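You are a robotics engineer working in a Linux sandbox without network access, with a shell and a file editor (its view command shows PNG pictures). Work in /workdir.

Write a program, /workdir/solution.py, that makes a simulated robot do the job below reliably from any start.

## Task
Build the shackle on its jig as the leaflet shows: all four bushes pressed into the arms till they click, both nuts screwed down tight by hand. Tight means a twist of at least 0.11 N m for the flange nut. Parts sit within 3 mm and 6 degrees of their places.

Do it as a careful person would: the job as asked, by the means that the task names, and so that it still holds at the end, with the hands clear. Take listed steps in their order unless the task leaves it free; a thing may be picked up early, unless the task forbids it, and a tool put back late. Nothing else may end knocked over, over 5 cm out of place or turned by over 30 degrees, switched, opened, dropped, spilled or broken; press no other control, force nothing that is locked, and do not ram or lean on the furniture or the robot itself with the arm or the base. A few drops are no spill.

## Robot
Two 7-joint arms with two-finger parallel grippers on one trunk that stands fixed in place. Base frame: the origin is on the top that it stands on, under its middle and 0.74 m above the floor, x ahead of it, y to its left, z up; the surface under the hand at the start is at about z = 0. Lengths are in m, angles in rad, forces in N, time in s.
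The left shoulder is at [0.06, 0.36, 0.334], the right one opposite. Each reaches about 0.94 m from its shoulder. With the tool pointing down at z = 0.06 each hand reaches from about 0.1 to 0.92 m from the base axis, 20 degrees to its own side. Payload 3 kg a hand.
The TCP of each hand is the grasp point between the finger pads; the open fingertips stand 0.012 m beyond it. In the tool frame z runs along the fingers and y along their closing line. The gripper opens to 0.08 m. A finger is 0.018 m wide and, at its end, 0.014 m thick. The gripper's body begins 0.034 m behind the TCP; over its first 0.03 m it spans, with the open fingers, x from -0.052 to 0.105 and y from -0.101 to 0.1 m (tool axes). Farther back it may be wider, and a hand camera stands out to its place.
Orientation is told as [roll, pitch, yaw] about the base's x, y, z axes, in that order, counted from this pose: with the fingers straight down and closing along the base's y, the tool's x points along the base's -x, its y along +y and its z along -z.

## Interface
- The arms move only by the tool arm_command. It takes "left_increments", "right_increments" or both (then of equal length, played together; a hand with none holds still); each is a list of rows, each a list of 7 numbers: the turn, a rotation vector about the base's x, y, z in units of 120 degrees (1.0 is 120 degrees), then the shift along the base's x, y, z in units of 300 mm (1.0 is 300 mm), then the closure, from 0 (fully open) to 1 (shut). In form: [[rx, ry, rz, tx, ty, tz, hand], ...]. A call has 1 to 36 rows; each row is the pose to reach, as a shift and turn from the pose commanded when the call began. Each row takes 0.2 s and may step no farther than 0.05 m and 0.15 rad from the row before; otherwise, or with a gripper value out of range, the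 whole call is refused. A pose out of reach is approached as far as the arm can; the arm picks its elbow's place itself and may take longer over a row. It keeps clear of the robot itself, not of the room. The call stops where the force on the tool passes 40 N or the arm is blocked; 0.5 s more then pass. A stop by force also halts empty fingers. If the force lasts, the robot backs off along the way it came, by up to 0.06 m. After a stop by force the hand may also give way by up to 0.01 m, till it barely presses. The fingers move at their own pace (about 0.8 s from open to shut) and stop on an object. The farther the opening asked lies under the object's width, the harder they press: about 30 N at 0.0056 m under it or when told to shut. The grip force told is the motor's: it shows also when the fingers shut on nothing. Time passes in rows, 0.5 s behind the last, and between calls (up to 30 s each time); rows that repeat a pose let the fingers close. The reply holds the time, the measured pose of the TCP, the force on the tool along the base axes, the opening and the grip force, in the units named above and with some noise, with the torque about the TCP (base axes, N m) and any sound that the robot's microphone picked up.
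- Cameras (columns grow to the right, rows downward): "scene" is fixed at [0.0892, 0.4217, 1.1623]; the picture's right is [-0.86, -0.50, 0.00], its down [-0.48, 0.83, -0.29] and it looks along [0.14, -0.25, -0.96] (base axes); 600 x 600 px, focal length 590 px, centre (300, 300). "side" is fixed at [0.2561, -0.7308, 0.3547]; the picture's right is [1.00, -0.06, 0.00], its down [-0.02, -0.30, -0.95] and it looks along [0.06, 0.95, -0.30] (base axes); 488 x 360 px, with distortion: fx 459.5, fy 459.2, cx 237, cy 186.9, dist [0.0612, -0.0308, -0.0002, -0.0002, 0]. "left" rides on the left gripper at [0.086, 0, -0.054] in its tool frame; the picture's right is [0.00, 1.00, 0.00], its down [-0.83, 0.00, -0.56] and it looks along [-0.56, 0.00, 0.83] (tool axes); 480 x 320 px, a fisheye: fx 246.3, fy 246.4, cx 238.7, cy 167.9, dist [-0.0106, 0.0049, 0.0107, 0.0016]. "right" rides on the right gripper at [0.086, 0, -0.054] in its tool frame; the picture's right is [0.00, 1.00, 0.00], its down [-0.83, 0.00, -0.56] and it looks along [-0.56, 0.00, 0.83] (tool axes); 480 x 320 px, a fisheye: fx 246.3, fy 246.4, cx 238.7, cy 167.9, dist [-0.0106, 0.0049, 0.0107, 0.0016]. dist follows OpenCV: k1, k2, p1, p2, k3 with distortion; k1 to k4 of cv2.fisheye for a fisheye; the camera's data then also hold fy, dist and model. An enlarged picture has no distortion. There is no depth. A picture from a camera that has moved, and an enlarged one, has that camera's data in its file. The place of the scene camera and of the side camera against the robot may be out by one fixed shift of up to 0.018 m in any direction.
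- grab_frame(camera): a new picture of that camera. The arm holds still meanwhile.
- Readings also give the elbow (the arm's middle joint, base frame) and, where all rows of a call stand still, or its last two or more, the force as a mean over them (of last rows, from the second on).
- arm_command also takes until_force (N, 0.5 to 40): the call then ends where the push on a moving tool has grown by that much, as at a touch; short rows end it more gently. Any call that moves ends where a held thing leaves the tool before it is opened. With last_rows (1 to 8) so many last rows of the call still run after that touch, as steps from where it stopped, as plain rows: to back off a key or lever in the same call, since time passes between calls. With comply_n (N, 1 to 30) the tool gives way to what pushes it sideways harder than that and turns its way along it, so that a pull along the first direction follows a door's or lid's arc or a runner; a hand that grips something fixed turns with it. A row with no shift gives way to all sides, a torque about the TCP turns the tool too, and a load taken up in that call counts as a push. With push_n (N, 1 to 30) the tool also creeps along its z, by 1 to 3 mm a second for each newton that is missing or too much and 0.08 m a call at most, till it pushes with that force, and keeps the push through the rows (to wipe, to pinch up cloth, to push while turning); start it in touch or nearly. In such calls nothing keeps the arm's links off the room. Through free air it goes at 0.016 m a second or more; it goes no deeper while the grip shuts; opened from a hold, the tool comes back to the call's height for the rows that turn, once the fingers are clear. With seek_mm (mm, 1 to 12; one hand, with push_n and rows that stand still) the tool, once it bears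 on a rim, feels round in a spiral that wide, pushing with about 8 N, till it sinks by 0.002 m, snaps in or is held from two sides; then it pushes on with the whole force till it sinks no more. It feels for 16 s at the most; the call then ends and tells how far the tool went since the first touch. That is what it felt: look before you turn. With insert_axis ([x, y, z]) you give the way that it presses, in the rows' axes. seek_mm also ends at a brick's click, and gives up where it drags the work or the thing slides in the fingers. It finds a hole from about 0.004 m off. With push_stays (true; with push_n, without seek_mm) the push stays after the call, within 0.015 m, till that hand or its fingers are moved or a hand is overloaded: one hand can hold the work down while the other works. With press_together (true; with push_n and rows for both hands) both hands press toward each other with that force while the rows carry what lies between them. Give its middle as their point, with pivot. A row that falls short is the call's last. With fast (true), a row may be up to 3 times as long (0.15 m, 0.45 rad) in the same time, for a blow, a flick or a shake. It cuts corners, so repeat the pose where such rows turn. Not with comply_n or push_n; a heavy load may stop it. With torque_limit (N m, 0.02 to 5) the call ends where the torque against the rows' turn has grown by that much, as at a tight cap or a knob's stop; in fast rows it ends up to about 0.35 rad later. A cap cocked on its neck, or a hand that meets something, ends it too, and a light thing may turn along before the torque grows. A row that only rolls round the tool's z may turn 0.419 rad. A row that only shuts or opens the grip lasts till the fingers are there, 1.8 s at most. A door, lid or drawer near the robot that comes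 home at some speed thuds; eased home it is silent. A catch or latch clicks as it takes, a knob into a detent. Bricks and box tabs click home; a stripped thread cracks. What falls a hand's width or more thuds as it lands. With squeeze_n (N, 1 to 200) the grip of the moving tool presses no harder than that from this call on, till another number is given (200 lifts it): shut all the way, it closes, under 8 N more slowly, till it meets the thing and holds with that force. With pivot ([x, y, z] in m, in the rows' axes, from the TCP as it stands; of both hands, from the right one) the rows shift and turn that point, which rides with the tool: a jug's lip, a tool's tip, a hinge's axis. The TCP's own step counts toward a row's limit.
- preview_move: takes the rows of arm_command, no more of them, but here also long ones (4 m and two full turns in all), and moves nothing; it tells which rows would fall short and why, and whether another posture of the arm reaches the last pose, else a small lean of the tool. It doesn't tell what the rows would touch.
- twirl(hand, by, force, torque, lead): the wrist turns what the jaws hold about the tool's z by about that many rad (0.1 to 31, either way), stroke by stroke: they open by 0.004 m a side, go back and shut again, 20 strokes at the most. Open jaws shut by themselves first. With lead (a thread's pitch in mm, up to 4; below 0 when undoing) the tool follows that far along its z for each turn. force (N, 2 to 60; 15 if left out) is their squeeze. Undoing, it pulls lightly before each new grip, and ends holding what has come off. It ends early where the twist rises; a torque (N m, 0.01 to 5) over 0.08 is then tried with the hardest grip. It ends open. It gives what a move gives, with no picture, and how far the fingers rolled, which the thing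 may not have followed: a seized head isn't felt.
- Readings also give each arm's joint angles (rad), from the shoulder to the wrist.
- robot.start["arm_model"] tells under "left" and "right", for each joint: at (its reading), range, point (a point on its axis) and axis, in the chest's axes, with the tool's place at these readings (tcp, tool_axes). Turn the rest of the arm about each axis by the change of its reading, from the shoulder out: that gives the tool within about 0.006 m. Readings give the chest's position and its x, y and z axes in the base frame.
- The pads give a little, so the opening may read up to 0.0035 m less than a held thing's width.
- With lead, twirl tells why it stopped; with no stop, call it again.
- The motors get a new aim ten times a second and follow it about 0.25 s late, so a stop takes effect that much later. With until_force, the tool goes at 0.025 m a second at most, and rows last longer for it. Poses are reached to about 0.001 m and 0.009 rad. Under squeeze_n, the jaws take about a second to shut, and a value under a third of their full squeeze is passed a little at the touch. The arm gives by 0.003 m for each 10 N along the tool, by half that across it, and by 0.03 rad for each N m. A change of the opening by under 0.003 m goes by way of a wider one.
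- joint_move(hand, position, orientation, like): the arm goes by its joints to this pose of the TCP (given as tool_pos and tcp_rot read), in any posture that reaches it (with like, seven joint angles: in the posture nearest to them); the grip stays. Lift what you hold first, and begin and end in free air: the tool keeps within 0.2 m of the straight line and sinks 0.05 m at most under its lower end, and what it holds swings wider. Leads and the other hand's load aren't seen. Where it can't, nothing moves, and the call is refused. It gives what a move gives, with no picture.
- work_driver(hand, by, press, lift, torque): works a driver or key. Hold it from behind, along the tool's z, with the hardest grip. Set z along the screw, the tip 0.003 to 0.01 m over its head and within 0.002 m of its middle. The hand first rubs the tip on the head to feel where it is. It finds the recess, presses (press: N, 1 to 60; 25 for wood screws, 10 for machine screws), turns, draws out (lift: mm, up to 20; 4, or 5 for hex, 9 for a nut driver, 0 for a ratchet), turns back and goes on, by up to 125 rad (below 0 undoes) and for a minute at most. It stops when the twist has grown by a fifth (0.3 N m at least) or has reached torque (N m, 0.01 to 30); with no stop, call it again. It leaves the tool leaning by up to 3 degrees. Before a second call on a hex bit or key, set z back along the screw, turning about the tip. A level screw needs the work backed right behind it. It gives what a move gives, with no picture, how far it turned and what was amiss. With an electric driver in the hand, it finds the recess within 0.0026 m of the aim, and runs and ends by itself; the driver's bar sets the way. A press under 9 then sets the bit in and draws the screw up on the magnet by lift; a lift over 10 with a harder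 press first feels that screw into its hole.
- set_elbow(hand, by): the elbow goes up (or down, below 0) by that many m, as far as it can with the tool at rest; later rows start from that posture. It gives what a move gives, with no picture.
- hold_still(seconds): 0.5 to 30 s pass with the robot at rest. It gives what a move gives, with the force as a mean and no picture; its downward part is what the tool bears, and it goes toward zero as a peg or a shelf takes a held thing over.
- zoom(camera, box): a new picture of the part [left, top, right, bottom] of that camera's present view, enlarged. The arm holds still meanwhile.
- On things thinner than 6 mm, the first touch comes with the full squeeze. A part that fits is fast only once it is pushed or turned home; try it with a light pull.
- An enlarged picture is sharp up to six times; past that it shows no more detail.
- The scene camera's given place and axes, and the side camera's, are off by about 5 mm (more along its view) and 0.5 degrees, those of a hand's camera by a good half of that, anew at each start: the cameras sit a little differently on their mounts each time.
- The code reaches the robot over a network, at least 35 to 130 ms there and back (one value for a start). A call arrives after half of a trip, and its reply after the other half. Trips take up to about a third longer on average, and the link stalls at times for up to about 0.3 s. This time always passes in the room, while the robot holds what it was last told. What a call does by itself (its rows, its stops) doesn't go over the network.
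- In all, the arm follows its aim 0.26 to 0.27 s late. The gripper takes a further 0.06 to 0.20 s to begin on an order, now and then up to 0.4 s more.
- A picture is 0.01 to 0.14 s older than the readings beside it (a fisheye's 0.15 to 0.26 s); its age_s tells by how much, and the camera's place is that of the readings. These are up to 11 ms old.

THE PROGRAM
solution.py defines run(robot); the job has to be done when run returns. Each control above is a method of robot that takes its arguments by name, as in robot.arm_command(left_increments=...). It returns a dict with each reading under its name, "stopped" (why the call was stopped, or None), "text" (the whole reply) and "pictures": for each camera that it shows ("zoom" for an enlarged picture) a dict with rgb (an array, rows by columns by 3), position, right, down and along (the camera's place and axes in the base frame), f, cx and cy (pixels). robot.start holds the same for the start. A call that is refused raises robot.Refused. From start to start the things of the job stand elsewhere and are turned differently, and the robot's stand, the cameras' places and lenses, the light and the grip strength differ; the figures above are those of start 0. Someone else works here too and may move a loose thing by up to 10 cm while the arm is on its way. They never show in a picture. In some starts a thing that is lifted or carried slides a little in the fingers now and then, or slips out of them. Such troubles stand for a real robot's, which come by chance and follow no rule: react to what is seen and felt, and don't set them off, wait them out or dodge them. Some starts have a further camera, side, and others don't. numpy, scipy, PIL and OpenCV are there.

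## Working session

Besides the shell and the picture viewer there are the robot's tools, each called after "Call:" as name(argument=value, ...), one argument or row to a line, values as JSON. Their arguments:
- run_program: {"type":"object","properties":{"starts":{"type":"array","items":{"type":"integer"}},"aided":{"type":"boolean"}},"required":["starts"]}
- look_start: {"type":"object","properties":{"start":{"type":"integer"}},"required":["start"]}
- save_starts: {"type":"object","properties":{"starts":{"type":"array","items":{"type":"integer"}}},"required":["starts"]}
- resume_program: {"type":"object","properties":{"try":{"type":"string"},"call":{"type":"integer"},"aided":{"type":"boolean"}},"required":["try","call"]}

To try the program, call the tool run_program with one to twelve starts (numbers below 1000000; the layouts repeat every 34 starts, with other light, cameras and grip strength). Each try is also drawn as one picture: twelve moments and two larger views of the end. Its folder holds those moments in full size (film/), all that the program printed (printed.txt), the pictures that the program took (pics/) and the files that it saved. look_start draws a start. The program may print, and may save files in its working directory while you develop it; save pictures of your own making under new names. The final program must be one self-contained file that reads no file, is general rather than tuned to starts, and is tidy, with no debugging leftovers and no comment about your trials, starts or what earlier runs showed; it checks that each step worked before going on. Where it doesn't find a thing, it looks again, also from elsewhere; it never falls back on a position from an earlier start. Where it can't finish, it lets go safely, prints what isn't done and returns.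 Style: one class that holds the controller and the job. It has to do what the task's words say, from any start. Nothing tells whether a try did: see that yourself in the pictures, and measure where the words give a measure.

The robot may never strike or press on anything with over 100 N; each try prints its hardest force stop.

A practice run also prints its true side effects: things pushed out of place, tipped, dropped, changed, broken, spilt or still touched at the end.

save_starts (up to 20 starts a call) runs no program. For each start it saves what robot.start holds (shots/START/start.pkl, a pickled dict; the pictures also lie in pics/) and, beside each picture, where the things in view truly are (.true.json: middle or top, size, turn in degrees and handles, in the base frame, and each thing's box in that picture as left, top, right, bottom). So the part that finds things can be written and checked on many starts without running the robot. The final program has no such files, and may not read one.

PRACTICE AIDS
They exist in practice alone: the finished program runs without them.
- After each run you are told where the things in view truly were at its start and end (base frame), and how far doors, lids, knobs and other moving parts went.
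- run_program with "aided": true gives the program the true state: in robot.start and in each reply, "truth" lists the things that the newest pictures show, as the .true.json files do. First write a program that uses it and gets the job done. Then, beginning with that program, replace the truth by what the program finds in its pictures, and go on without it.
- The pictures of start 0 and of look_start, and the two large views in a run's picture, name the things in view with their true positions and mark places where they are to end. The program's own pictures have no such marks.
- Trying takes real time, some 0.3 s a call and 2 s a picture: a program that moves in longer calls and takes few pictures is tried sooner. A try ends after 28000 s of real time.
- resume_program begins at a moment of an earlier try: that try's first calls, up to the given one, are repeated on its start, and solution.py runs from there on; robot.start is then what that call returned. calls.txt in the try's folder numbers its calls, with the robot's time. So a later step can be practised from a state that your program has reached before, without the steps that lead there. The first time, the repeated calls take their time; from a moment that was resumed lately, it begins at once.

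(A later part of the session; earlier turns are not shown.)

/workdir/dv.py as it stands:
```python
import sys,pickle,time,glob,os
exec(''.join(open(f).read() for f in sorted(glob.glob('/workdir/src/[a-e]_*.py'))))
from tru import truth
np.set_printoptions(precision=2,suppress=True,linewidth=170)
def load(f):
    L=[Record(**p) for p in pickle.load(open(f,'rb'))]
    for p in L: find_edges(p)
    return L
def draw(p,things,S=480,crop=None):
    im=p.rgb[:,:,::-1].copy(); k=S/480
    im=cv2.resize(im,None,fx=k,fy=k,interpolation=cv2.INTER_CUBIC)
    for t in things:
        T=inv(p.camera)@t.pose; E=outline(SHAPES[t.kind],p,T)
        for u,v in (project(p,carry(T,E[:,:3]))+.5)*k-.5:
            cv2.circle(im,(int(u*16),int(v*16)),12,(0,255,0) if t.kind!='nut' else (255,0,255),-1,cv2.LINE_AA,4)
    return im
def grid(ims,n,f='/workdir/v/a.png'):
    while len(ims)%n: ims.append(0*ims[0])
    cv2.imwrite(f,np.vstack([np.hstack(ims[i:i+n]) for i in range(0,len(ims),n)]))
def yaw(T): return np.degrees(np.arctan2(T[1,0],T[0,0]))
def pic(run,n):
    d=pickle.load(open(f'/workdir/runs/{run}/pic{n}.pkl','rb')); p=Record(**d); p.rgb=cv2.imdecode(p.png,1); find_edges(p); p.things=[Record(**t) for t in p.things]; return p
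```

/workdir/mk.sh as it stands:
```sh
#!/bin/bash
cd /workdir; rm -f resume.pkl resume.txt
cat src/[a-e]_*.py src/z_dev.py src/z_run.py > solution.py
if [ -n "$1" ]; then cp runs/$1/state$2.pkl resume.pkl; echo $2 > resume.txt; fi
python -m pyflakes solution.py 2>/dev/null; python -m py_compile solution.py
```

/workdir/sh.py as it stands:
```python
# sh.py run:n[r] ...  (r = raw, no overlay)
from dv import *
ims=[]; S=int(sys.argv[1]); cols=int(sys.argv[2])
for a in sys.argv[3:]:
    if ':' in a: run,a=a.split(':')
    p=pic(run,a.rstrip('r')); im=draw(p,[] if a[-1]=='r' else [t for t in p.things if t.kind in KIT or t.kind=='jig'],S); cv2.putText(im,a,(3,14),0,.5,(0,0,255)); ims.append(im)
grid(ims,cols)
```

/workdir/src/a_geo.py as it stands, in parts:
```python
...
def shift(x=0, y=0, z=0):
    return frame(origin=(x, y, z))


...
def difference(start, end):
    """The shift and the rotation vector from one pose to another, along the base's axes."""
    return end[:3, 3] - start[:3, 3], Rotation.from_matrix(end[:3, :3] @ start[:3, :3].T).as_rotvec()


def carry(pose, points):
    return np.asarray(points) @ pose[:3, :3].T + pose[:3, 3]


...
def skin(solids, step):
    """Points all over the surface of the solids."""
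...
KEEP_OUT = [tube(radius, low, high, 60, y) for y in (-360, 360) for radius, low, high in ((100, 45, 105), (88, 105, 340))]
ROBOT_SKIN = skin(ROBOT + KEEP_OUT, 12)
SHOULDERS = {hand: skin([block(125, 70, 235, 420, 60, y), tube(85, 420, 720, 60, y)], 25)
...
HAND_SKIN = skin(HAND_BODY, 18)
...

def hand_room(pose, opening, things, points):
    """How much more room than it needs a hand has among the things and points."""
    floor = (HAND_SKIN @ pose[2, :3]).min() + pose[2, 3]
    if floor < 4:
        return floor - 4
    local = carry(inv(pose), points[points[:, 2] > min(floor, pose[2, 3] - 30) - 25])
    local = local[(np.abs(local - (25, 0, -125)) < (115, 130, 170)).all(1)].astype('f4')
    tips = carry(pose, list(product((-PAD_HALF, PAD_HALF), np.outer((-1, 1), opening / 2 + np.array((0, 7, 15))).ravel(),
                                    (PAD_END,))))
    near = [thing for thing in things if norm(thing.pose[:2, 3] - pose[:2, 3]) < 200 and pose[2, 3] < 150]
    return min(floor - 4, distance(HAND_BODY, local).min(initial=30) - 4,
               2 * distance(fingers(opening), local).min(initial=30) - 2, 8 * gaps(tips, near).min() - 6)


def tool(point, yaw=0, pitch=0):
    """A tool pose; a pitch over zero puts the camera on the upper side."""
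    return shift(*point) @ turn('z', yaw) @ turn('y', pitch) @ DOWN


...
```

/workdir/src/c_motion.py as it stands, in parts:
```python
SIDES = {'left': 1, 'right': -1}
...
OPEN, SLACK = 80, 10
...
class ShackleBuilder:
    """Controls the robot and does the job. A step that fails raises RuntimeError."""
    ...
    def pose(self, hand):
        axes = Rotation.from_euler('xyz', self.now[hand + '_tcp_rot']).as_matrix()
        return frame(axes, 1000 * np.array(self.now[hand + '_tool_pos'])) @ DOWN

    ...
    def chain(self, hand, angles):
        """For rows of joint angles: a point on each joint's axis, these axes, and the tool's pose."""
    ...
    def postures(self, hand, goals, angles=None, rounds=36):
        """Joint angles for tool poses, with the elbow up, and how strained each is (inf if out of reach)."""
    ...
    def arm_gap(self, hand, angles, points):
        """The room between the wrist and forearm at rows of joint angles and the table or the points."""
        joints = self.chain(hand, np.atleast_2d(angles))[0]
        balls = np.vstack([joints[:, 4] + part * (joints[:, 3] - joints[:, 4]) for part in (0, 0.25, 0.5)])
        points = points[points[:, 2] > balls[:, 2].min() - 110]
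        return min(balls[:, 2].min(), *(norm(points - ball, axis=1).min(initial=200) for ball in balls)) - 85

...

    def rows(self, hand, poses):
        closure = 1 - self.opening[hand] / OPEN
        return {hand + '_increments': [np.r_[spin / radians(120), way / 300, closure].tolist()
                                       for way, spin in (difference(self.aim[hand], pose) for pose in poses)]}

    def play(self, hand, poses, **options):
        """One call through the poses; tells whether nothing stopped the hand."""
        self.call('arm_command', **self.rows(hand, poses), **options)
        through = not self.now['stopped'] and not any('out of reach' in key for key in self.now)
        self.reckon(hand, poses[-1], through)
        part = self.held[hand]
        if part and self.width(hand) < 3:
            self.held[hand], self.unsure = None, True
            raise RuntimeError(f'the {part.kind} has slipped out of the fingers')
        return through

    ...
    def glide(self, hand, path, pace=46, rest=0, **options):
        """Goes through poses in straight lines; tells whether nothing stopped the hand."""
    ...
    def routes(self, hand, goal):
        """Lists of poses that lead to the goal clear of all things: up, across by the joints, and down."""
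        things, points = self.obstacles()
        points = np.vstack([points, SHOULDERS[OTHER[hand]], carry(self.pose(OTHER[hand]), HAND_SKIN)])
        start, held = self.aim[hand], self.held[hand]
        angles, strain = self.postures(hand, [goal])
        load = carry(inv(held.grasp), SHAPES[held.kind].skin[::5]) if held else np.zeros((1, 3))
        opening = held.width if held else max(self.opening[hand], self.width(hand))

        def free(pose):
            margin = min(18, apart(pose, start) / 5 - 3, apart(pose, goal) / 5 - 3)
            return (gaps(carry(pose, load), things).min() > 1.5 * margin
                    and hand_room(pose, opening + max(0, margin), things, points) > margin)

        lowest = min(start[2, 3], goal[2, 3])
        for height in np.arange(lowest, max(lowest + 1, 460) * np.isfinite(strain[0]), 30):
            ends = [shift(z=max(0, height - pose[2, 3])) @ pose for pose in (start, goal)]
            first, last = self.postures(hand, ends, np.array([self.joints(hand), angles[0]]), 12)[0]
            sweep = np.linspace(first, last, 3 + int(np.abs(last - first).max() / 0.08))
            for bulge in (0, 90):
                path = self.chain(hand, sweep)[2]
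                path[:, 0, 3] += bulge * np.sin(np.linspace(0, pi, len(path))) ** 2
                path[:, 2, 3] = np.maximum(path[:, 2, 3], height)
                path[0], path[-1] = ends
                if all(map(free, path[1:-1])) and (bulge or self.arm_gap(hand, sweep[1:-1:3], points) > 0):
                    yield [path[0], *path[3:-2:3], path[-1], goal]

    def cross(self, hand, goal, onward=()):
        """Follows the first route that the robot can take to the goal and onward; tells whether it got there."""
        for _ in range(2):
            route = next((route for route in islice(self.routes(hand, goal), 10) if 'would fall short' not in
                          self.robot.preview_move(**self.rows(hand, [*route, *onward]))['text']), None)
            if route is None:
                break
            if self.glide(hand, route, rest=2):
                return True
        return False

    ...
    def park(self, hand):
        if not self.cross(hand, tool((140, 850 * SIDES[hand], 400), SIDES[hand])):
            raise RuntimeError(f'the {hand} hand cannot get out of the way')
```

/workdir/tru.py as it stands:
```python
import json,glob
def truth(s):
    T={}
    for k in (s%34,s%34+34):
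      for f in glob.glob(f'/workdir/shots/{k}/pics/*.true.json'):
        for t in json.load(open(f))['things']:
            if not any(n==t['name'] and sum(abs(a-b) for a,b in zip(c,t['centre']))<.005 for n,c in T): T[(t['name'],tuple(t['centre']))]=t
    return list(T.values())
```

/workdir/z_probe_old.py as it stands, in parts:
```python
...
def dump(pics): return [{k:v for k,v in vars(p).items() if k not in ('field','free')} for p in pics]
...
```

```bash
cd /workdir && grep -v -e '^checkpoint' -e plan_pick runs/024_start8/log.txt | cut -c1-170;  cut -c1-250 runs/024_start8/texts.txt | tail -6
```

```text
#97 t133 c0.1 inspect bolt [155.59 122.34   0.01] lean0.0 yaw9.9 d[-0.18 -0.9   0.01] clear0.47
#101 t136 c0.1 inspect bolt [155.59 122.31   0.02] lean0.1 yaw9.9 d[ 0.03 -0.05  0.01] clear0.50
#103 t141 c0.0 close_on bolt 11.4
#108 t146 c0.8 check_grip [ 0.38 -1.9  -0.16] [ 0. -0. 24.] clear0.47
peck [0 0 0] -6.3 [-0.34 -0.29] [-1.1  0.2 -1.8]
down [-0.54  0.01  0.27] [ 0.2 -0.6  0.7]
#114 t154 c1.0 put_on 0.27461852887747007 F[ 0.2 -0.6  0.7]
#122 t164 c0.1 inspect bolt [192.99 237.41   0.  ] lean0.1 yaw23.4 d[ 1.13 -1.    0.  ] clear0.34
#127 t169 c0.1 inspect bolt [192.9  237.38   0.  ] lean0.1 yaw23.4 d[-0.05 -0.02 -0.  ] clear0.40
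#129 t174 c0.0 close_on bolt 11.4
#134 t182 c0.7 check_grip [-0.03 -0.6  -0.31] [ 2.3  0.  11.8] clear0.47
peck [0 0 0] -7.2 [-0.95 -0.16] [ 0.6  0.8 -1.6]
down [-0.19  0.31  0.32] [-1.1  0.6  0.2]
#140 t191 c1.1 put_on 0.3164158259872849 F[-1.1  0.6  0.2]
the right hand cannot get out of the way
Traceback (most recent call last):
  File "solution.py", line 1345, in run
    st=b.seating(hand,b.held[hand],b.held[hand],seat) if hand else b.fetch(kind,seat)
                                                                   ~~~~~~~^^^^^^^^^^^
  File "solution.py", line 1233, in fetch
    hand = self.pick(part, seat)
  File "solution.py", line 1157, in pick
    self.travel(hand, goal, pick)
    ~~~~~~~~~~~^^^^^^^^^^^^^^^^^^
  File "solution.py", line 907, in travel
    self.park(other)
    ~~~~~~~~~^^^^^^^
  File "solution.py", line 915, in park
    raise RuntimeError(f'the {hand} hand cannot get out of the way')
RuntimeError: the right hand cannot get out of the way

149 preview_move right hand would fall short: row 8 (row 8: joint 7 at its end (1 is at the shoulder); short by 0.077 m and 3.176 rad; another posture of the arm reaches the last pose)
150 preview_move right hand would fall short: row 8 (row 8: joint 7 at its end (1 is at the shoulder); short by 0.083 m and 3.299 rad; another posture of the arm reaches the last pose)
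151 preview_move right hand would fall short: row 8 (row 8: joint 7 at its end (1 is at the shoulder); short by 0.077 m and 3.229 rad; another posture of the arm reaches the last pose)
152 preview_move right hand would fall short: row 8 (row 8: joint 7 at its end (1 is at the shoulder); short by 0.082 m and 3.368 rad; another posture of the arm reaches the last pose)
153 preview_move right hand would fall short: row 8 (row 8: joint 7 at its end (1 is at the shoulder); short by 0.077 m and 3.246 rad; another posture of the arm reaches the last pose)
154 preview_move right hand would fall short: row 8 (row 8: joint 7 at its end (1 is at the shoulder); short by 0.083 m and 3.368 rad; another posture of the arm reaches the last pose)
```

```bash
cd /workdir && python - <<'EOF'
s=open('src/c_motion.py').read()
a=s.index("    def rows(self"); b=s.index("    def play(self")
s=s[:a]+'''    def rows(self, hand, poses):
        rows, last = [], np.zeros(3)
        for way, spin in (difference(self.aim[hand], pose) for pose in poses):
            last = min(spin, spin * (1 - 2 * pi / max(norm(spin), 1)), key=lambda each: norm(each - last))
            rows.append(np.r_[last / radians(120), way / 300, 1 - self.opening[hand] / OPEN].tolist())
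        return {hand + '_increments': rows}

'''+s[b:]
s=s.replace("last = min(spin, spin * (1 - 2 * pi / max(norm(spin), 1)), key=lambda each: norm(each - last))",
"last = min(spin, spin * (1 - 2 * pi / (norm(spin) + 1e-9)), key=lambda each: norm(each - last))")
open('src/c_motion.py','w').write(s)
EOF
python -c "
from tru import *
print([(t['name'],t['size']) for t in truth(8) if t['name'] in('shackle arm','twin spacer')])"; grep checkpoint runs/024_start8/log.txt | tail -1; ./mk.sh 024_start8 143; ls runs/024_start8/state*
```

```text
[('shackle arm', [0.146, 0.034, 0.014]), ('shackle arm', [0.146, 0.034, 0.014]), ('twin spacer', [0.136, 0.025, 0.022])]
checkpoint 144
runs/024_start8/state104.pkl
runs/024_start8/state118.pkl
runs/024_start8/state130.pkl
runs/024_start8/state144.pklcp: cannot stat 'runs/024_start8/state143.pkl': No such file or directory
```

```bash
cd /workdir && ./mk.sh 024_start8 144
```

```text
(no output)
```

Call:
resume_program(
  try="024_start8",
  call=144,
)

```text
start 8: the program ran to its end; ended at 204 s after 4 calls; force stops 2, the hardest at 45 N; side effects: none; picture: runs/025_start8/film.png
truly, at the start (base frame, m): shackle arm middle [0.352, 0.507, 0.027], turned -80.0 degrees; shackle arm middle [0.442, -0.03, 0.027], turned -87.0 degrees; shackle bolt middle [0.192, 0.238, 0.046], turned -108.0 degrees; shackle bolt middle [0.156, 0.123, 0.046], turned -14.0 degrees; twin spacer middle [0.397, 0.172, 0.011], turned 87.0 degrees; flanged bush middle [0.202, 0.582, 0.022], turned -59.0 degrees; flanged bush middle [0.187, 0.504, 0.022], turned -89.0 degrees; flanged bush middle [0.171, -0.057, 0.01], turned -107.0 degrees; flanged bush middle [0.308, -0.146, 0.022], turned 60.0 degrees; flange nut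 middle [0.38, 0.317, 0.007], turned 49.0 degrees; flange nut middle [0.221, 0.036, 0.007], turned -19.0 degrees; leaflet middle [0.625, 0.235, 0.133], turned -87.0 degrees; bolt kit board middle [0.281, 0.494, 0.01], turned -80.0 degrees; spacer kit board middle [0.37, -0.033, 0.01], turned -87.0 degrees
truly, at the end (base frame, m): shackle arm middle [0.352, 0.507, 0.027], turned -80.0 degrees; shackle arm middle [0.442, -0.03, 0.027], turned -87.0 degrees; shackle bolt middle [0.3, 0.255, 0.058], turned 30.0 degrees; shackle bolt middle [0.3, 0.145, 0.058], turned 30.0 degrees; twin spacer middle [0.397, 0.172, 0.011], turned 87.0 degrees; flanged bush middle [0.202, 0.582, 0.022], turned -59.0 degrees; flanged bush middle [0.187, 0.504, 0.022], turned -89.0 degrees; flanged bush middle [0.171, -0.057, 0.01], turned -107.0 degrees; flanged bush middle [0.308, -0.146, 0.022], turned 60.0 degrees; flange nut middle [0.38, 0.317, 0.007], turned 49.0 degrees; flange nut middle [0.221, 0.036, 0.007], turned -19.0 degrees
203.9 5
```

```bash
cd /workdir && cut -c1-400 runs/025_start8/texts.txt | tail -6; cat runs/025_start8/log.txt | head -3; tail -3 runs/024_start8/texts.txt | cut -c1-100; grep -v preview runs/024_start8/texts.txt | tail -3
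```

```text
145 preview_move ok
146 arm_command {'right_increments': 27} 202.7 right [ 638.2 -437.   318.6] [0.7, 0.3, -0.9] 0.0221 stops so far: 1, the hardest at 45 N ; stopped in row 27 (right hand): the force on the tool passed its limit at 45 N (the readings are from after the stop); the commanded pose is now the measured one
147 preview_move ok
148 arm_command {'right_increments': 26} 203.9 right [ 632.  -442.2  320.3] [0.4, -0.8, 0.4] 0.0221 stops so far: 2, the hardest at 45 N ; stopped in row 3 (right hand): the force on the tool passed its limit at 42 N (the readings are from after the stop); the commanded pose is now the measured one
#144 t194 c2.0 plan_pick left w21.8 tilt0 rel0 cost2.37
the right hand cannot get out of the way
Traceback (most recent call last):
152 preview_move right hand would fall short: row 8 (row 8: joint 7 at its end (1 is at the shoulder
153 preview_move right hand would fall short: row 8 (row 8: joint 7 at its end (1 is at the shoulder
154 preview_move right hand would fall short: row 8 (row 8: joint 7 at its end (1 is at the shoulder
141 arm_command {'right_increments': 2} 191.8 right [300.8 255.7  78.7] [-0.1, -0.3, -0.3] 0.0221 
142 arm_command {'right_increments': 5} 193.3 right [303.1 263.5 127.6] [0.1, -0.2, 0.6] 0.0221 
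143 hold_still {'seconds': 0.5} 194.4 right [303.1 263.5 127.7] [0.7, 0.4, 0.6] 0.0221 
```

View /workdir/runs/025_start8/film.png

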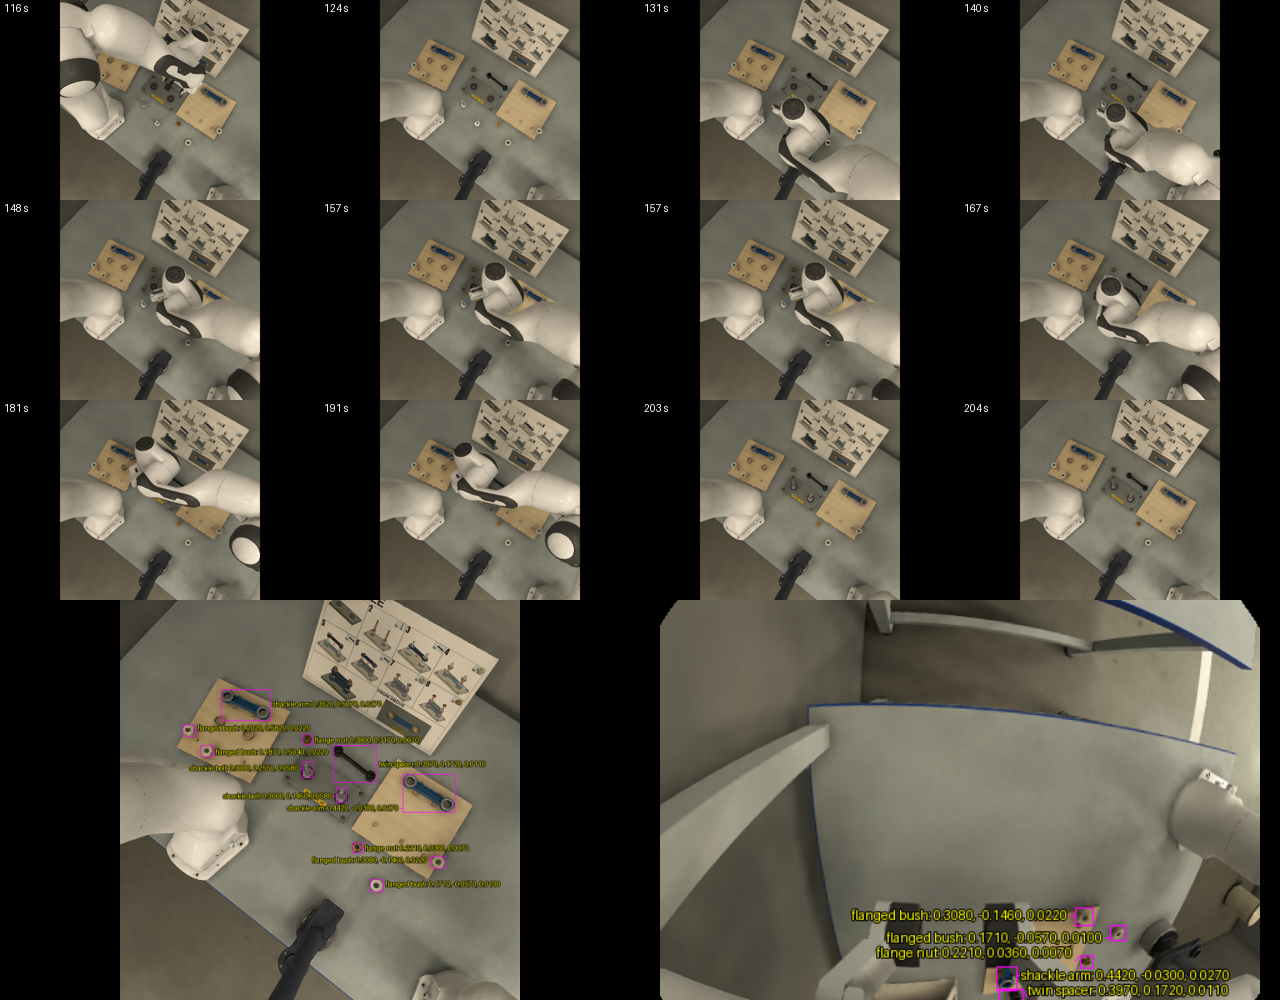

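```bash
cd /workdir && ls runs/025_start8/film runs/025_start8/pics | head -30; cat > src/z_run.py <<'EOF'
def run(robot):
    s=robot.start; out=[]
    b=ShackleBuilder(robot)
    for h in SIDES: b.glide(h,[shift(z=max(0,380-b.pose(h)[2,3]))@b.pose(h)])
    for h in SIDES: b.glide(h,[tool((350,300*SIDES[h],400))])
    for h in SIDES:
      for yaw,p in ((0,0),(0,-1.0),(.8*SIDES[h],-.9)):
        b.glide(h,[tool((380,300*SIDES[h],400),yaw,p-.3 if p else 0.6)]); robot.hold_still(seconds=.5)
        q=robot.grab_frame(camera=h)['pictures'][h]; out.append({k:v for k,v in q.items()})
    pickle.dump(out,open('room.pkl','wb'))
EOF
./mk.sh
```

```text
runs/025_start8/film:
00_116s.png
01_124s.png
02_131s.png
03_140s.png
04_148s.png
05_157s.png
06_157s.png
07_167s.png
08_181s.png
09_191s.png
10_203s.png
11_204s.png

runs/025_start8/pics:
173_zoom.json
173_zoom.png
```

Call:
run_program(
  starts=[8,3,20],
  aided=true,
)

```text
start 8: the program ran to its end; ended at 27 s after 22 calls; force stops 0; side effects: none; picture: runs/026_start8/film.png
truly, at the start (base frame, m): shackle arm middle [0.352, 0.507, 0.027], turned -80.0 degrees; shackle arm middle [0.442, -0.03, 0.027], turned -87.0 degrees; shackle bolt middle [0.192, 0.238, 0.046], turned -108.0 degrees; shackle bolt middle [0.156, 0.123, 0.046], turned -14.0 degrees; twin spacer middle [0.397, 0.172, 0.011], turned 87.0 degrees; flanged bush middle [0.202, 0.582, 0.022], turned -59.0 degrees; flanged bush middle [0.187, 0.504, 0.022], turned -89.0 degrees; flanged bush middle [0.171, -0.057, 0.01], turned -107.0 degrees; flanged bush middle [0.308, -0.146, 0.022], turned 60.0 degrees; flange nut middle [0.38, 0.317, 0.007], turned 49.0 degrees; flange nut middle [0.221, 0.036, 0.007], turned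 -19.0 degrees; leaflet middle [0.625, 0.235, 0.133], turned -87.0 degrees; bolt kit board middle [0.281, 0.494, 0.01], turned -80.0 degrees; spacer kit board middle [0.37, -0.033, 0.01], turned -87.0 degrees
truly, at the end (base frame, m): shackle arm middle [0.352, 0.507, 0.027], turned -80.0 degrees; shackle arm middle [0.442, -0.03, 0.027], turned -87.0 degrees; shackle bolt middle [0.192, 0.238, 0.046], turned -108.0 degrees; shackle bolt middle [0.156, 0.123, 0.046], turned -14.0 degrees; twin spacer middle [0.397, 0.172, 0.011], turned 87.0 degrees; flanged bush middle [0.202, 0.582, 0.022], turned -59.0 degrees; flanged bush middle [0.187, 0.504, 0.022], turned -89.0 degrees; flanged bush middle [0.171, -0.057, 0.01], turned -107.0 degrees; flanged bush middle [0.308, -0.146, 0.022], turned 60.0 degrees; flange nut middle [0.38, 0.317, 0.007], turned 49.0 degrees; flange nut middle [0.221, 0.036, 0.007], turned -19.0 degrees; leaflet middle [0.625, 0.235, 0.133], turned -87.0 degrees

start 3: the program ran to its end; ended at 27 s after 22 calls; force stops 0; side effects: none; picture: runs/026_start3/film.png
truly, at the start (base frame, m): shackle arm middle [0.407, 0.2, 0.027], turned -94.0 degrees; shackle arm middle [0.428, -0.404, 0.027], turned -100.0 degrees; shackle bolt middle [0.359, 0.088, 0.058], turned 62.0 degrees; shackle bolt middle [0.206, -0.077, 0.046], turned 179.0 degrees; twin spacer middle [0.234, -0.221, 0.011], turned -24.0 degrees; flanged bush middle [0.296, 0.343, 0.012], turned -128.0 degrees; flanged bush middle [0.212, 0.272, 0.01], turned -17.0 degrees; flanged bush middle [0.345, -0.423, 0.022], turned 173.0 degrees; flanged bush middle [0.341, -0.477, 0.022], turned -2.0 degrees; flange nut middle [0.144, 0.141,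 0.007], turned 55.0 degrees; flange nut middle [0.396, -0.319, 0.019], turned -106.0 degrees; leaflet middle [0.602, 0.001, 0.133], turned -82.0 degrees; bolt kit board middle [0.335, 0.204, 0.01], turned -94.0 degrees; spacer kit board middle [0.357, -0.391, 0.01], turned -100.0 degrees
truly, at the end (base frame, m): shackle arm middle [0.407, 0.2, 0.027], turned -94.0 degrees; shackle arm middle [0.428, -0.404, 0.027], turned -100.0 degrees; shackle bolt middle [0.359, 0.088, 0.058], turned 62.0 degrees; shackle bolt middle [0.206, -0.077, 0.046], turned 179.0 degrees; twin spacer middle [0.234, -0.221, 0.011], turned -24.0 degrees; flanged bush middle [0.296, 0.343, 0.012], turned -128.0 degrees; flanged bush middle [0.212, 0.272, 0.01], turned -17.0 degrees; flanged bush middle [0.345, -0.423, 0.022], turned 173.0 degrees; flanged bush middle [0.341, -0.477, 0.022], turned -2.0 degrees; flange nut middle [0.144, 0.141, 0.007], turned 55.0 degrees; flange nut middle [0.396, -0.319, 0.019], turned -106.0 degrees; spacer kit board middle [0.357, -0.391, 0.01], turned -100.0 degrees; bolt kit board middle [0.335, 0.204, 0.01], turned -94.0 degrees

start 20: the program ran to its end; ended at 25 s after 22 calls; force stops 0; side effects: none; picture: runs/026_start20/film.png
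truly, at the start (base frame, m): shackle arm middle [0.417, 0.185, 0.027], turned -92.0 degrees; shackle arm middle [0.404, -0.357, 0.027], turned -91.0 degrees; shackle bolt middle [0.393, 0.357, 0.01], turned -10.0 degrees; shackle bolt middle [0.167, 0.107, 0.046], turned 164.0 degrees; twin spacer middle [0.344, -0.068, 0.021], turned -138.0 degrees; flanged bush middle [0.237, 0.237, 0.022], turned 49.0 degrees; flanged bush middle [0.252, 0.169, 0.022], turned 98.0 degrees; flanged bush middle [0.186, -0.39, 0.01], turned 165.0 degrees; flanged bush middle [0.273, -0.461, 0.022], turned -41.0 degrees; flange nut middle [0.151, 0.044, 0.007], turned -116.0 degrees; flange nut middle [0.051, -0.217, 0.007], turned 55.0 degrees; leaflet middle [0.595, -0.056, 0.133], turned -94.0 degrees; spacer kit board middle [0.332, -0.355, 0.01], turned -91.0 degrees; bolt kit board middle [0.345, 0.188, 0.01], turned -92.0 degrees
truly, at the end (base frame, m): shackle arm middle [0.417, 0.185, 0.027], turned -92.0 degrees; shackle arm middle [0.404, -0.357, 0.027], turned -91.0 degrees; shackle bolt middle [0.393, 0.357, 0.01], turned -10.0 degrees; shackle bolt middle [0.167, 0.107, 0.046], turned 164.0 degrees; twin spacer middle [0.344, -0.068, 0.021], turned -138.0 degrees; flanged bush middle [0.237, 0.237, 0.022], turned 49.0 degrees; flanged bush middle [0.252, 0.169, 0.022], turned 98.0 degrees; flanged bush middle [0.186, -0.39, 0.01], turned 165.0 degrees; flanged bush middle [0.273, -0.461, 0.022], turned -41.0 degrees; flange nut middle [0.151, 0.044, 0.007], turned -116.0 degrees; flange nut middle [0.051, -0.217, 0.007], turned 55.0 degrees; spacer kit board middle [0.332, -0.355, 0.01], turned -91.0 degrees; bolt kit board middle [0.345, 0.188, 0.01], turned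 -92.0 degrees
```

```bash
cd /workdir && python - <<'EOF'
import pickle,cv2,numpy as np
rows=[]
for s in (8,3,20):
    L=pickle.load(open(f'runs/026_start{s}/room.pkl','rb'))
    rows.append(np.hstack([np.ascontiguousarray(L[i]['rgb'][::-1,::-1,::-1]) for i in (2,1,4,5)]))
cv2.imwrite('v/a.png',np.vstack(rows))
EOF
```

```text
(no output)
```

View /workdir/v/a.png

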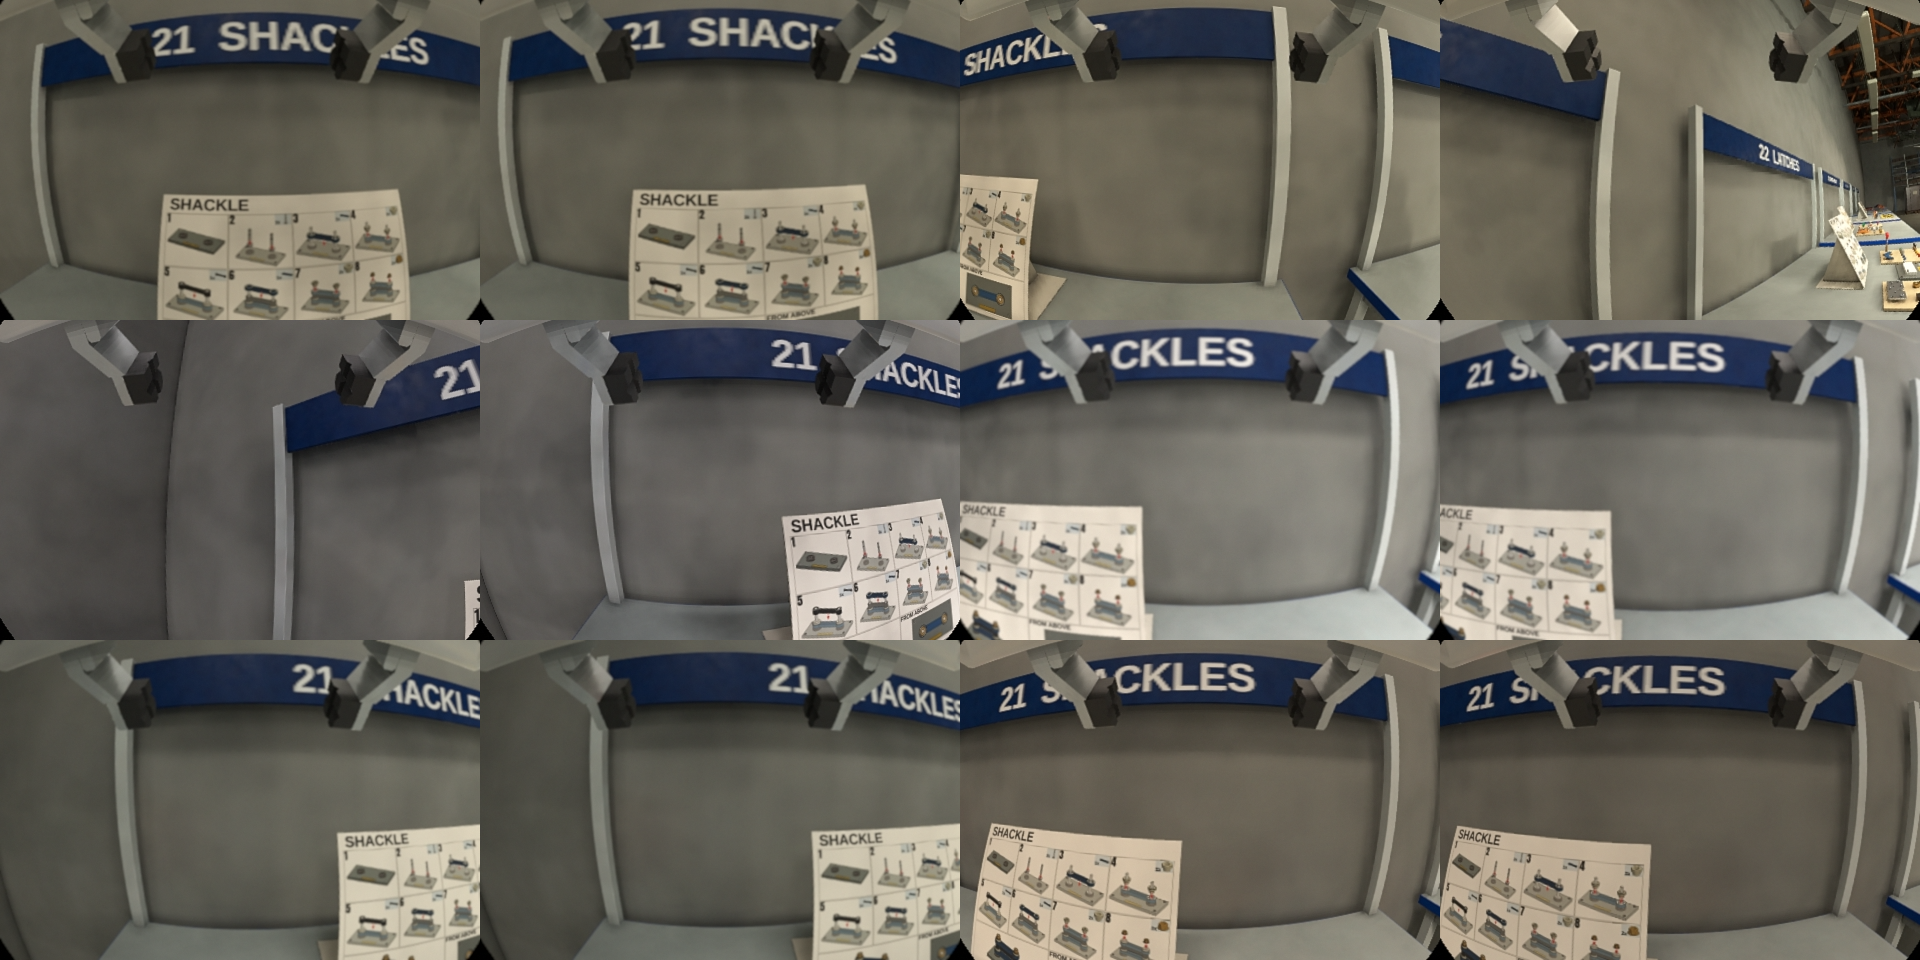

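```bash
cd /workdir && python - <<'EOF'
import pickle,numpy as np
np.set_printoptions(precision=0,suppress=True)
def ray(q,u,v):
    u,v=479-u,319-v; x,y=(u-q['cx'])/q['f'],(v-q['cy'])/q['f']; t=np.hypot(x,y)
    d=np.array(q['right'])*x/t*np.sin(t)+np.array(q['down'])*y/t*np.sin(t)+np.array(q['along'])*np.cos(t)
    return 1000*np.array(q['position']),d
for s,i,foot,others in ((8,4,(310,287),[(314,58),(314,10)]),(8,1,(47,266),[(33,80)]),(3,1,(137,283),[(130,68)]),(3,4,(415,268),[(428,77)]),(20,1,(137,285),[(130,88)]),(20,4,(415,274),[(428,80)])):
    q=pickle.load(open(f'runs/026_start{s}/room.pkl','rb'))[i]
    c,d=ray(q,*foot); P=c-d*c[2]/d[2]; print(s,P,[ (lambda c,d:c+d*(P[0]-c[0])/d[0])(*ray(q,*o)) for o in others])
from tru import truth
print([ (round(1000*t['centre'][0]),round(1000*t['centre'][1])) for s in range(34) for t in truth(s) if t['name']=='leaflet'])
A=np.array([t['centre'] for s in range(34) for t in truth(s) if 'board' not in t['name'] and t['name']!='leaflet'])*1000; print(A.min(0),A.max(0))
EOF
```

```text
8 [ 745. -464.    0.] [array([ 745., -446.,  504.]), array([ 745., -453.,  612.])]
8 [740. 843.   0.] [array([740., 814., 501.])]
3 [750. 551.   0.] [array([750., 527., 492.])]
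3 [ 746. -775.    0.] [array([ 746., -743.,  495.])]
20 [748. 552.   0.] [array([748., 527., 454.])]
20 [ 735. -767.    0.] [array([ 735., -734.,  494.])]
[(646, 277), (553, 148), (596, -276), (602, 1), (580, -53), (612, 115), (625, -125), (634, 80), (625, 235), (631, 16), (614, 51), (614, -16), (637, -300), (626, 154), (607, -232), (582, 126), (650, -168), (616, 332), (614, -118), (633, 134), (595, -56), (655, 78), (622, -332), (626, -208), (631, 171), (647, -97), (628, -108), (647, -189), (637, -18), (633, 156), (628, -53), (624, -62), (631, -184), (648, -26)]
[  51. -609.    7.] [488. 611.  58.]
```

```bash
cd /workdir && python - <<'EOF'
import pickle,numpy as np
np.set_printoptions(precision=0,suppress=True)
def ray(q,u,v):
    x,y=(u-q['cx'])/q['f'],(v-q['cy'])/q['f']; t=np.hypot(x,y)
    d=np.array(q['right'])*x/t*np.sin(t)+np.array(q['down'])*y/t*np.sin(t)+np.array(q['along'])*np.cos(t)
    return 1000*np.array(q['position']),d
q=pickle.load(open('shots/0/start.pkl','rb'))['pictures']['left']
for uv in ((358,172),(392,10)):
    c,d=ray(q,*uv); print(c-d*(c[2]+740)/d[2])
for uv in ((312,60),(275,290)):
    c,d=ray(q,*uv); print(c-d*(c[2])/d[2])
q=pickle.load(open('runs/026_start3/room.pkl','rb'))[2]
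c,d=ray(q,479-170,319-160); print([c+d*(x-c[0])/d[0] for x in (800,850,900)])
EOF
```

```text
[ 785. 1511. -740.]
[-168. 1518. -740.]
[ 40. 897.   0.]
[756. 903.   0.]
[array([ 800., 1156.,  527.]), array([ 850., 1252.,  546.]), array([ 900., 1348.,  566.])]
```

```bash
cd /workdir && python - <<'EOF'
s=open('src/a_geo.py').read()
s=s.replace("""    floor = (HAND_SKIN @ pose[2, :3]).min() + pose[2, 3]
    if floor < 4:
        return floor - 4
    local = carry(inv(pose), points[points[:, 2] > min(floor, pose[2, 3] - 30) - 25])
""","""    hull = carry(pose, HAND_SKIN)
    if headroom(hull) < 4:
        return headroom(hull) - 4
    local = carry(inv(pose), points[points[:, 2] > min(hull[:, 2].min(), pose[2, 3] - 30) - 25])
""").replace("return min(floor - 4, distance","return min(headroom(hull) - 4, distance")
s=s.replace('''def hand_room(pose''','''def headroom(points):
    """How far the points keep from the table, from the frame at the back of the bench and from its sides."""
    return min(points[:, 2].min(), BACK - points[:, 0].max(), FLANK - np.abs(points[:, 1]).max())


def hand_room(pose''')
s=s.replace("ROBOT_SKIN = skin(","BACK, FLANK = 710, 1020\nROBOT_SKIN = skin(")
open('src/a_geo.py','w').write(s)
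s=open('src/c_motion.py').read()
s=s.replace("min(balls[:, 2].min(), *(norm","min(headroom(balls), *(norm")
a=s.index("            for bulge in (0, 90):"); b=s.index("    def cross(self")
s=s[:a]+'''            arc, parts = self.chain(hand, sweep)[2], np.linspace(0, 1, len(sweep))[:, None]
            chord = (1 - parts) * ends[0][:3, 3] + parts * ends[1][:3, 3]
            for straight, bulge in ((0.5, 0), (0, 0), (1, 0), (0, 90)):
                path = arc.copy()
                path[:, :3, 3] += straight * (chord - arc[:, :3, 3]) + np.sin(pi * parts) ** 2 * (bulge, 0, 0)
                path[:, 2, 3] = np.maximum(path[:, 2, 3], height)
                path[0], path[-1] = ends
                if all(map(free, path[1:-1])):
                    passing, strains = self.postures(hand, path[1:-1:3], sweep[1:-1:3], 12)
                    if strains.max() < np.inf and self.arm_gap(hand, passing, points) > -10:
                        yield [path[0], *path[3:-2:3], path[-1], goal]

'''+s[b:]
s=s.replace("tool((140, 850 * SIDES[hand], 400)","tool((140, 820 * SIDES[hand], 400)")
open('src/c_motion.py','w').write(s)
EOF
cp z_run_main.py src/z_run.py; ./mk.sh 024_start8 144
```

```text
(no output)
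```

Call:
resume_program(
  try="024_start8",
  call=144,
)

```text
start 8: the program ran to its end; ended at 452 s after 144 calls; force stops 0; side effects: sh arm1 is still touched; picture: runs/027_start8/film.png
truly, at the start (base frame, m): shackle arm middle [0.352, 0.507, 0.027], turned -80.0 degrees; shackle arm middle [0.442, -0.03, 0.027], turned -87.0 degrees; shackle bolt middle [0.192, 0.238, 0.046], turned -108.0 degrees; shackle bolt middle [0.156, 0.123, 0.046], turned -14.0 degrees; twin spacer middle [0.397, 0.172, 0.011], turned 87.0 degrees; flanged bush middle [0.202, 0.582, 0.022], turned -59.0 degrees; flanged bush middle [0.187, 0.504, 0.022], turned -89.0 degrees; flanged bush middle [0.171, -0.057, 0.01], turned -107.0 degrees; flanged bush middle [0.308, -0.146, 0.022], turned 60.0 degrees; flange nut middle [0.38, 0.317, 0.007], turned 49.0 degrees; flange nut middle [0.221, 0.036, 0.007], turned -19.0 degrees; leaflet middle [0.625, 0.235, 0.133], turned -87.0 degrees; bolt kit board middle [0.281, 0.494, 0.01], turned -80.0 degrees; spacer kit board middle [0.37, -0.033, 0.01], turned -87.0 degrees
truly, at the end (base frame, m): shackle arm middle [0.3, 0.2, 0.031], turned 90.0 degrees; shackle arm middle [0.302, 0.203, 0.076], turned -90.0 degrees; shackle bolt middle [0.3, 0.254, 0.058], turned 30.0 degrees; shackle bolt middle [0.3, 0.144, 0.058], turned 30.0 degrees; twin spacer middle [0.3, 0.199, 0.058], turned -90.0 degrees; flanged bush middle [0.202, 0.582, 0.022], turned -59.0 degrees; flanged bush middle [0.3, 0.255, 0.036], turned -89.0 degrees; flanged bush middle [0.3, 0.144, 0.037], turned -75.0 degrees; flanged bush middle [0.308, -0.146, 0.022], turned 60.0 degrees; flange nut middle [0.38, 0.317, 0.007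], turned 49.0 degrees; flange nut middle [0.221, 0.036, 0.007], turned -19.0 degrees; spacer kit board middle [0.37, -0.033, 0.01], turned -87.0 degrees; bolt kit board middle [0.281, 0.494, 0.01], turned -80.0 degrees; leaflet middle [0.625, 0.235, 0.133], turned -87.0 degrees
451.6 45
```

```bash
cd /workdir && grep -v -e '^checkpoint' runs/027_start8/log.txt | cut -c1-150; grep checkpoint runs/027_start8/log.txt | tr '\n' ' '; grep -n -B1 -A1 "until_force': 32" runs/027_start8/texts.txt | cut -c1-330
```

```text
#144 t194 c1.6 plan_pick left w21.8 tilt0 rel0 cost2.37
#151 t214 c0.0 inspect arm [352.4  507.21  20.  ] lean0.0 yaw100.4 d[-0.35 -0.72 -0.  ] clear0.40
#151 t214 c1.6 plan_pick left w21.8 tilt0 rel0 cost1.54
#155 t219 c0.1 inspect arm [352.66 506.91  20.01] lean0.0 yaw100.3 d[ 0.26 -0.29  0.02] clear0.48
#155 t219 c1.7 plan_pick left w21.8 tilt0 rel0 cost1.53
#158 t226 c0.0 close_on arm 22.4
#164 t237 c0.6 check_grip [ 1.87  0.08 -1.32] [-0.   0.7  0. ] clear0.26
peck [0 0 0] -7.0 [0.35 0.64] [-0.4  0.4 -1.6]
down [-0.13  0.24  1.69] [-0.3  0.1 -0.9]
#170 t249 c1.1 put_on 1.6917843903759184 F[-0.3  0.1 -0.9]
#174 t253 c1.4 plan_pick left w30.2 tilt10 rel10 cost1.21
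#178 t262 c0.1 inspect bush [170.79 -56.8   -0.02] lean0.0 yaw-0.1 d[-0.28  0.47 -0.02] clear0.55
#178 t262 c0.5 plan_pick left w30.2 tilt10 rel10 cost0.51
#182 t267 c0.1 inspect bush [170.73 -56.79  -0.05] lean0.0 yaw-0.1 d[-0.05  0.   -0.04] clear0.68
#182 t267 c0.6 plan_pick left w30.2 tilt10 rel10 cost0.52
#184 t271 c0.0 close_on bush 29.1
#189 t277 c0.5 check_grip [-1.79 -0.14  1.14] [ 0.  -2.2  0. ] clear0.42
peck [0 0 0] -6.1 [0.4 0. ] [-0.2  0.2  0.3]
down [ 0.4  -0.1  26.56] [-0.3  0.4  0.1]
#195 t286 c0.8 put_on 26.56015871438623 F[-0.3  0.4  0.1]
#204 t302 c0.5 press []
#204 t302 c6.3 plan_pick left w30.2 tilt40 rel40 cost2.38
#209 t314 c0.1 inspect bush [186.75 504.6   11.98] lean0.0 yaw0.0 d[-0.55 -0.69 -0.02] clear0.58
#209 t314 c5.3 plan_pick left w30.2 tilt40 rel40 cost1.60
#214 t323 c0.0 inspect bush [186.76 504.24  11.98] lean0.0 yaw0.0 d[ 0.01 -0.36  0.  ] clear0.69
#214 t323 c6.6 plan_pick left w30.2 tilt40 rel40 cost1.60
#216 t333 c0.0 close_on bush 29.4
#221 t339 c0.4 check_grip [ 0.19 -0.11 -0.44] [ 0.  -0.3  0. ] clear0.45
peck [0 0 0] -6.3 [0.36 0.41] [-0.5 -0.9  0.4]
down [ 0.06 -0.19 26.83] [ 0.1  1.  -0.6]
#227 t349 c0.7 put_on 26.829896203472355 F[ 0.1  1.  -0.6]
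#236 t365 c0.6 press []
#236 t365 c0.9 plan_pick right w8.4 tilt0 rel0 cost2.00
#242 t379 c0.1 inspect spacer [397.39 171.21  -0.  ] lean1.0 yaw86.7 d[-0.21 -0.64 -0.41] clear0.51
#242 t379 c2.0 plan_pick right w8.4 tilt10 rel10 cost2.56
#247 t392 c0.1 inspect spacer [397.36 171.25  -0.06] lean1.1 yaw86.6 d[-0.01  0.05 -0.06] clear0.48
#247 t392 c0.7 plan_pick right w8.4 tilt10 rel10 cost1.69
#249 t397 c0.0 close_on spacer 8.0
#255 t408 c0.4 check_grip [-0.18 -0.16  0.93] [ 0.  -0.3 -0. ] clear0.20
peck [0 0 0] -6.5 [0.27 0.05] [ 0.8  0.9 -2.5]
down [ 0.27 -0.27  0.06] [ 0.5  0.2 -1.6]
#261 t418 c1.1 put_on 0.06199471377462373 F[ 0.5  0.2 -1.6]
#265 t422 c0.5 plan_pick right w21.8 tilt0 rel0 cost1.50
#270 t428 c0.1 inspect arm [442.24 -30.83  20.01] lean0.0 yaw93.4 d[-0.14 -0.13  0.01] clear0.44
#270 t428 c0.5 plan_pick right w21.8 tilt0 rel0 cost0.65
#275 t433 c0.1 inspect arm [442.16 -30.68  20.04] lean0.0 yaw93.3 d[-0.08  0.15  0.03] clear0.50
#275 t433 c0.4 plan_pick right w21.8 tilt0 rel0 cost0.64
#277 t437 c0.0 close_on arm 22.5
#282 t443 c0.5 check_grip [ 1.38 -0.   -2.65] [-0.  -0.9 -0. ] clear0.31
peck [0 0 0] -7.0 [ 0.65 -0.56] [-0.1 -0.1 -1.1]
down [1.77 0.98 3.62] [ 0.3 -0.5  2. ]
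#288 t452 c0.7 put_on 3.6166254710287404 F[ 0.3 -0.5  2. ]
not seated
checkpoint 159 checkpoint 174 checkpoint 174 checkpoint 185 checkpoint 199 checkpoint 204 checkpoint 217 checkpoint 231 checkpoint 236 checkpoint 250 checkpoint 265 checkpoint 265 checkpoint 278 50-202 arm_command {'left_increments': 15, 'until_force': 5} 297.4 left [303.3 142.3  77.9] [1.2, 0.3, 0.0] 0.0149 
51:203 arm_command {'left_increments': 22, 'until_force': 32} 300.7 left [304.6 141.2  72.6] [0.9, -0.9, 3.4] 0.015 stopped in row 14 (left hand): the force on the tool changed by as much as was asked; the commanded pose now lies on the row's line, as far along as the tool got
52-204 arm_command {'left_increments': 2} 301.7 left [304.2 142.2 152. ] [-0.7, -1.0, 0.3] 0.0149 
--
78-234 arm_command {'left_increments': 15, 'until_force': 5} 358.8 left [304.8 255.8  77.5] [-0.6, -0.5, -0.5] 0.0154 
79:235 arm_command {'left_increments': 22, 'until_force': 32} 363.9 left [305.1 255.7  60.9] [-0.1, -0.2, 3.2] 0.0154 heard: snap ; stopped in row 22 (left hand): the force on the tool changed by as much as was asked; the commanded pose now lies on the row's line, as far along as the tool got
80-236 arm_command {'left_increments': 2} 364.9 left [304.4 254.5 150.5] [-1.1, -0.5, -0.1] 0.0154 
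```

```bash
cd /workdir && python sh.py 600 3 027_start8:164 282 255 189 174 265
```

```text
(no output)
```

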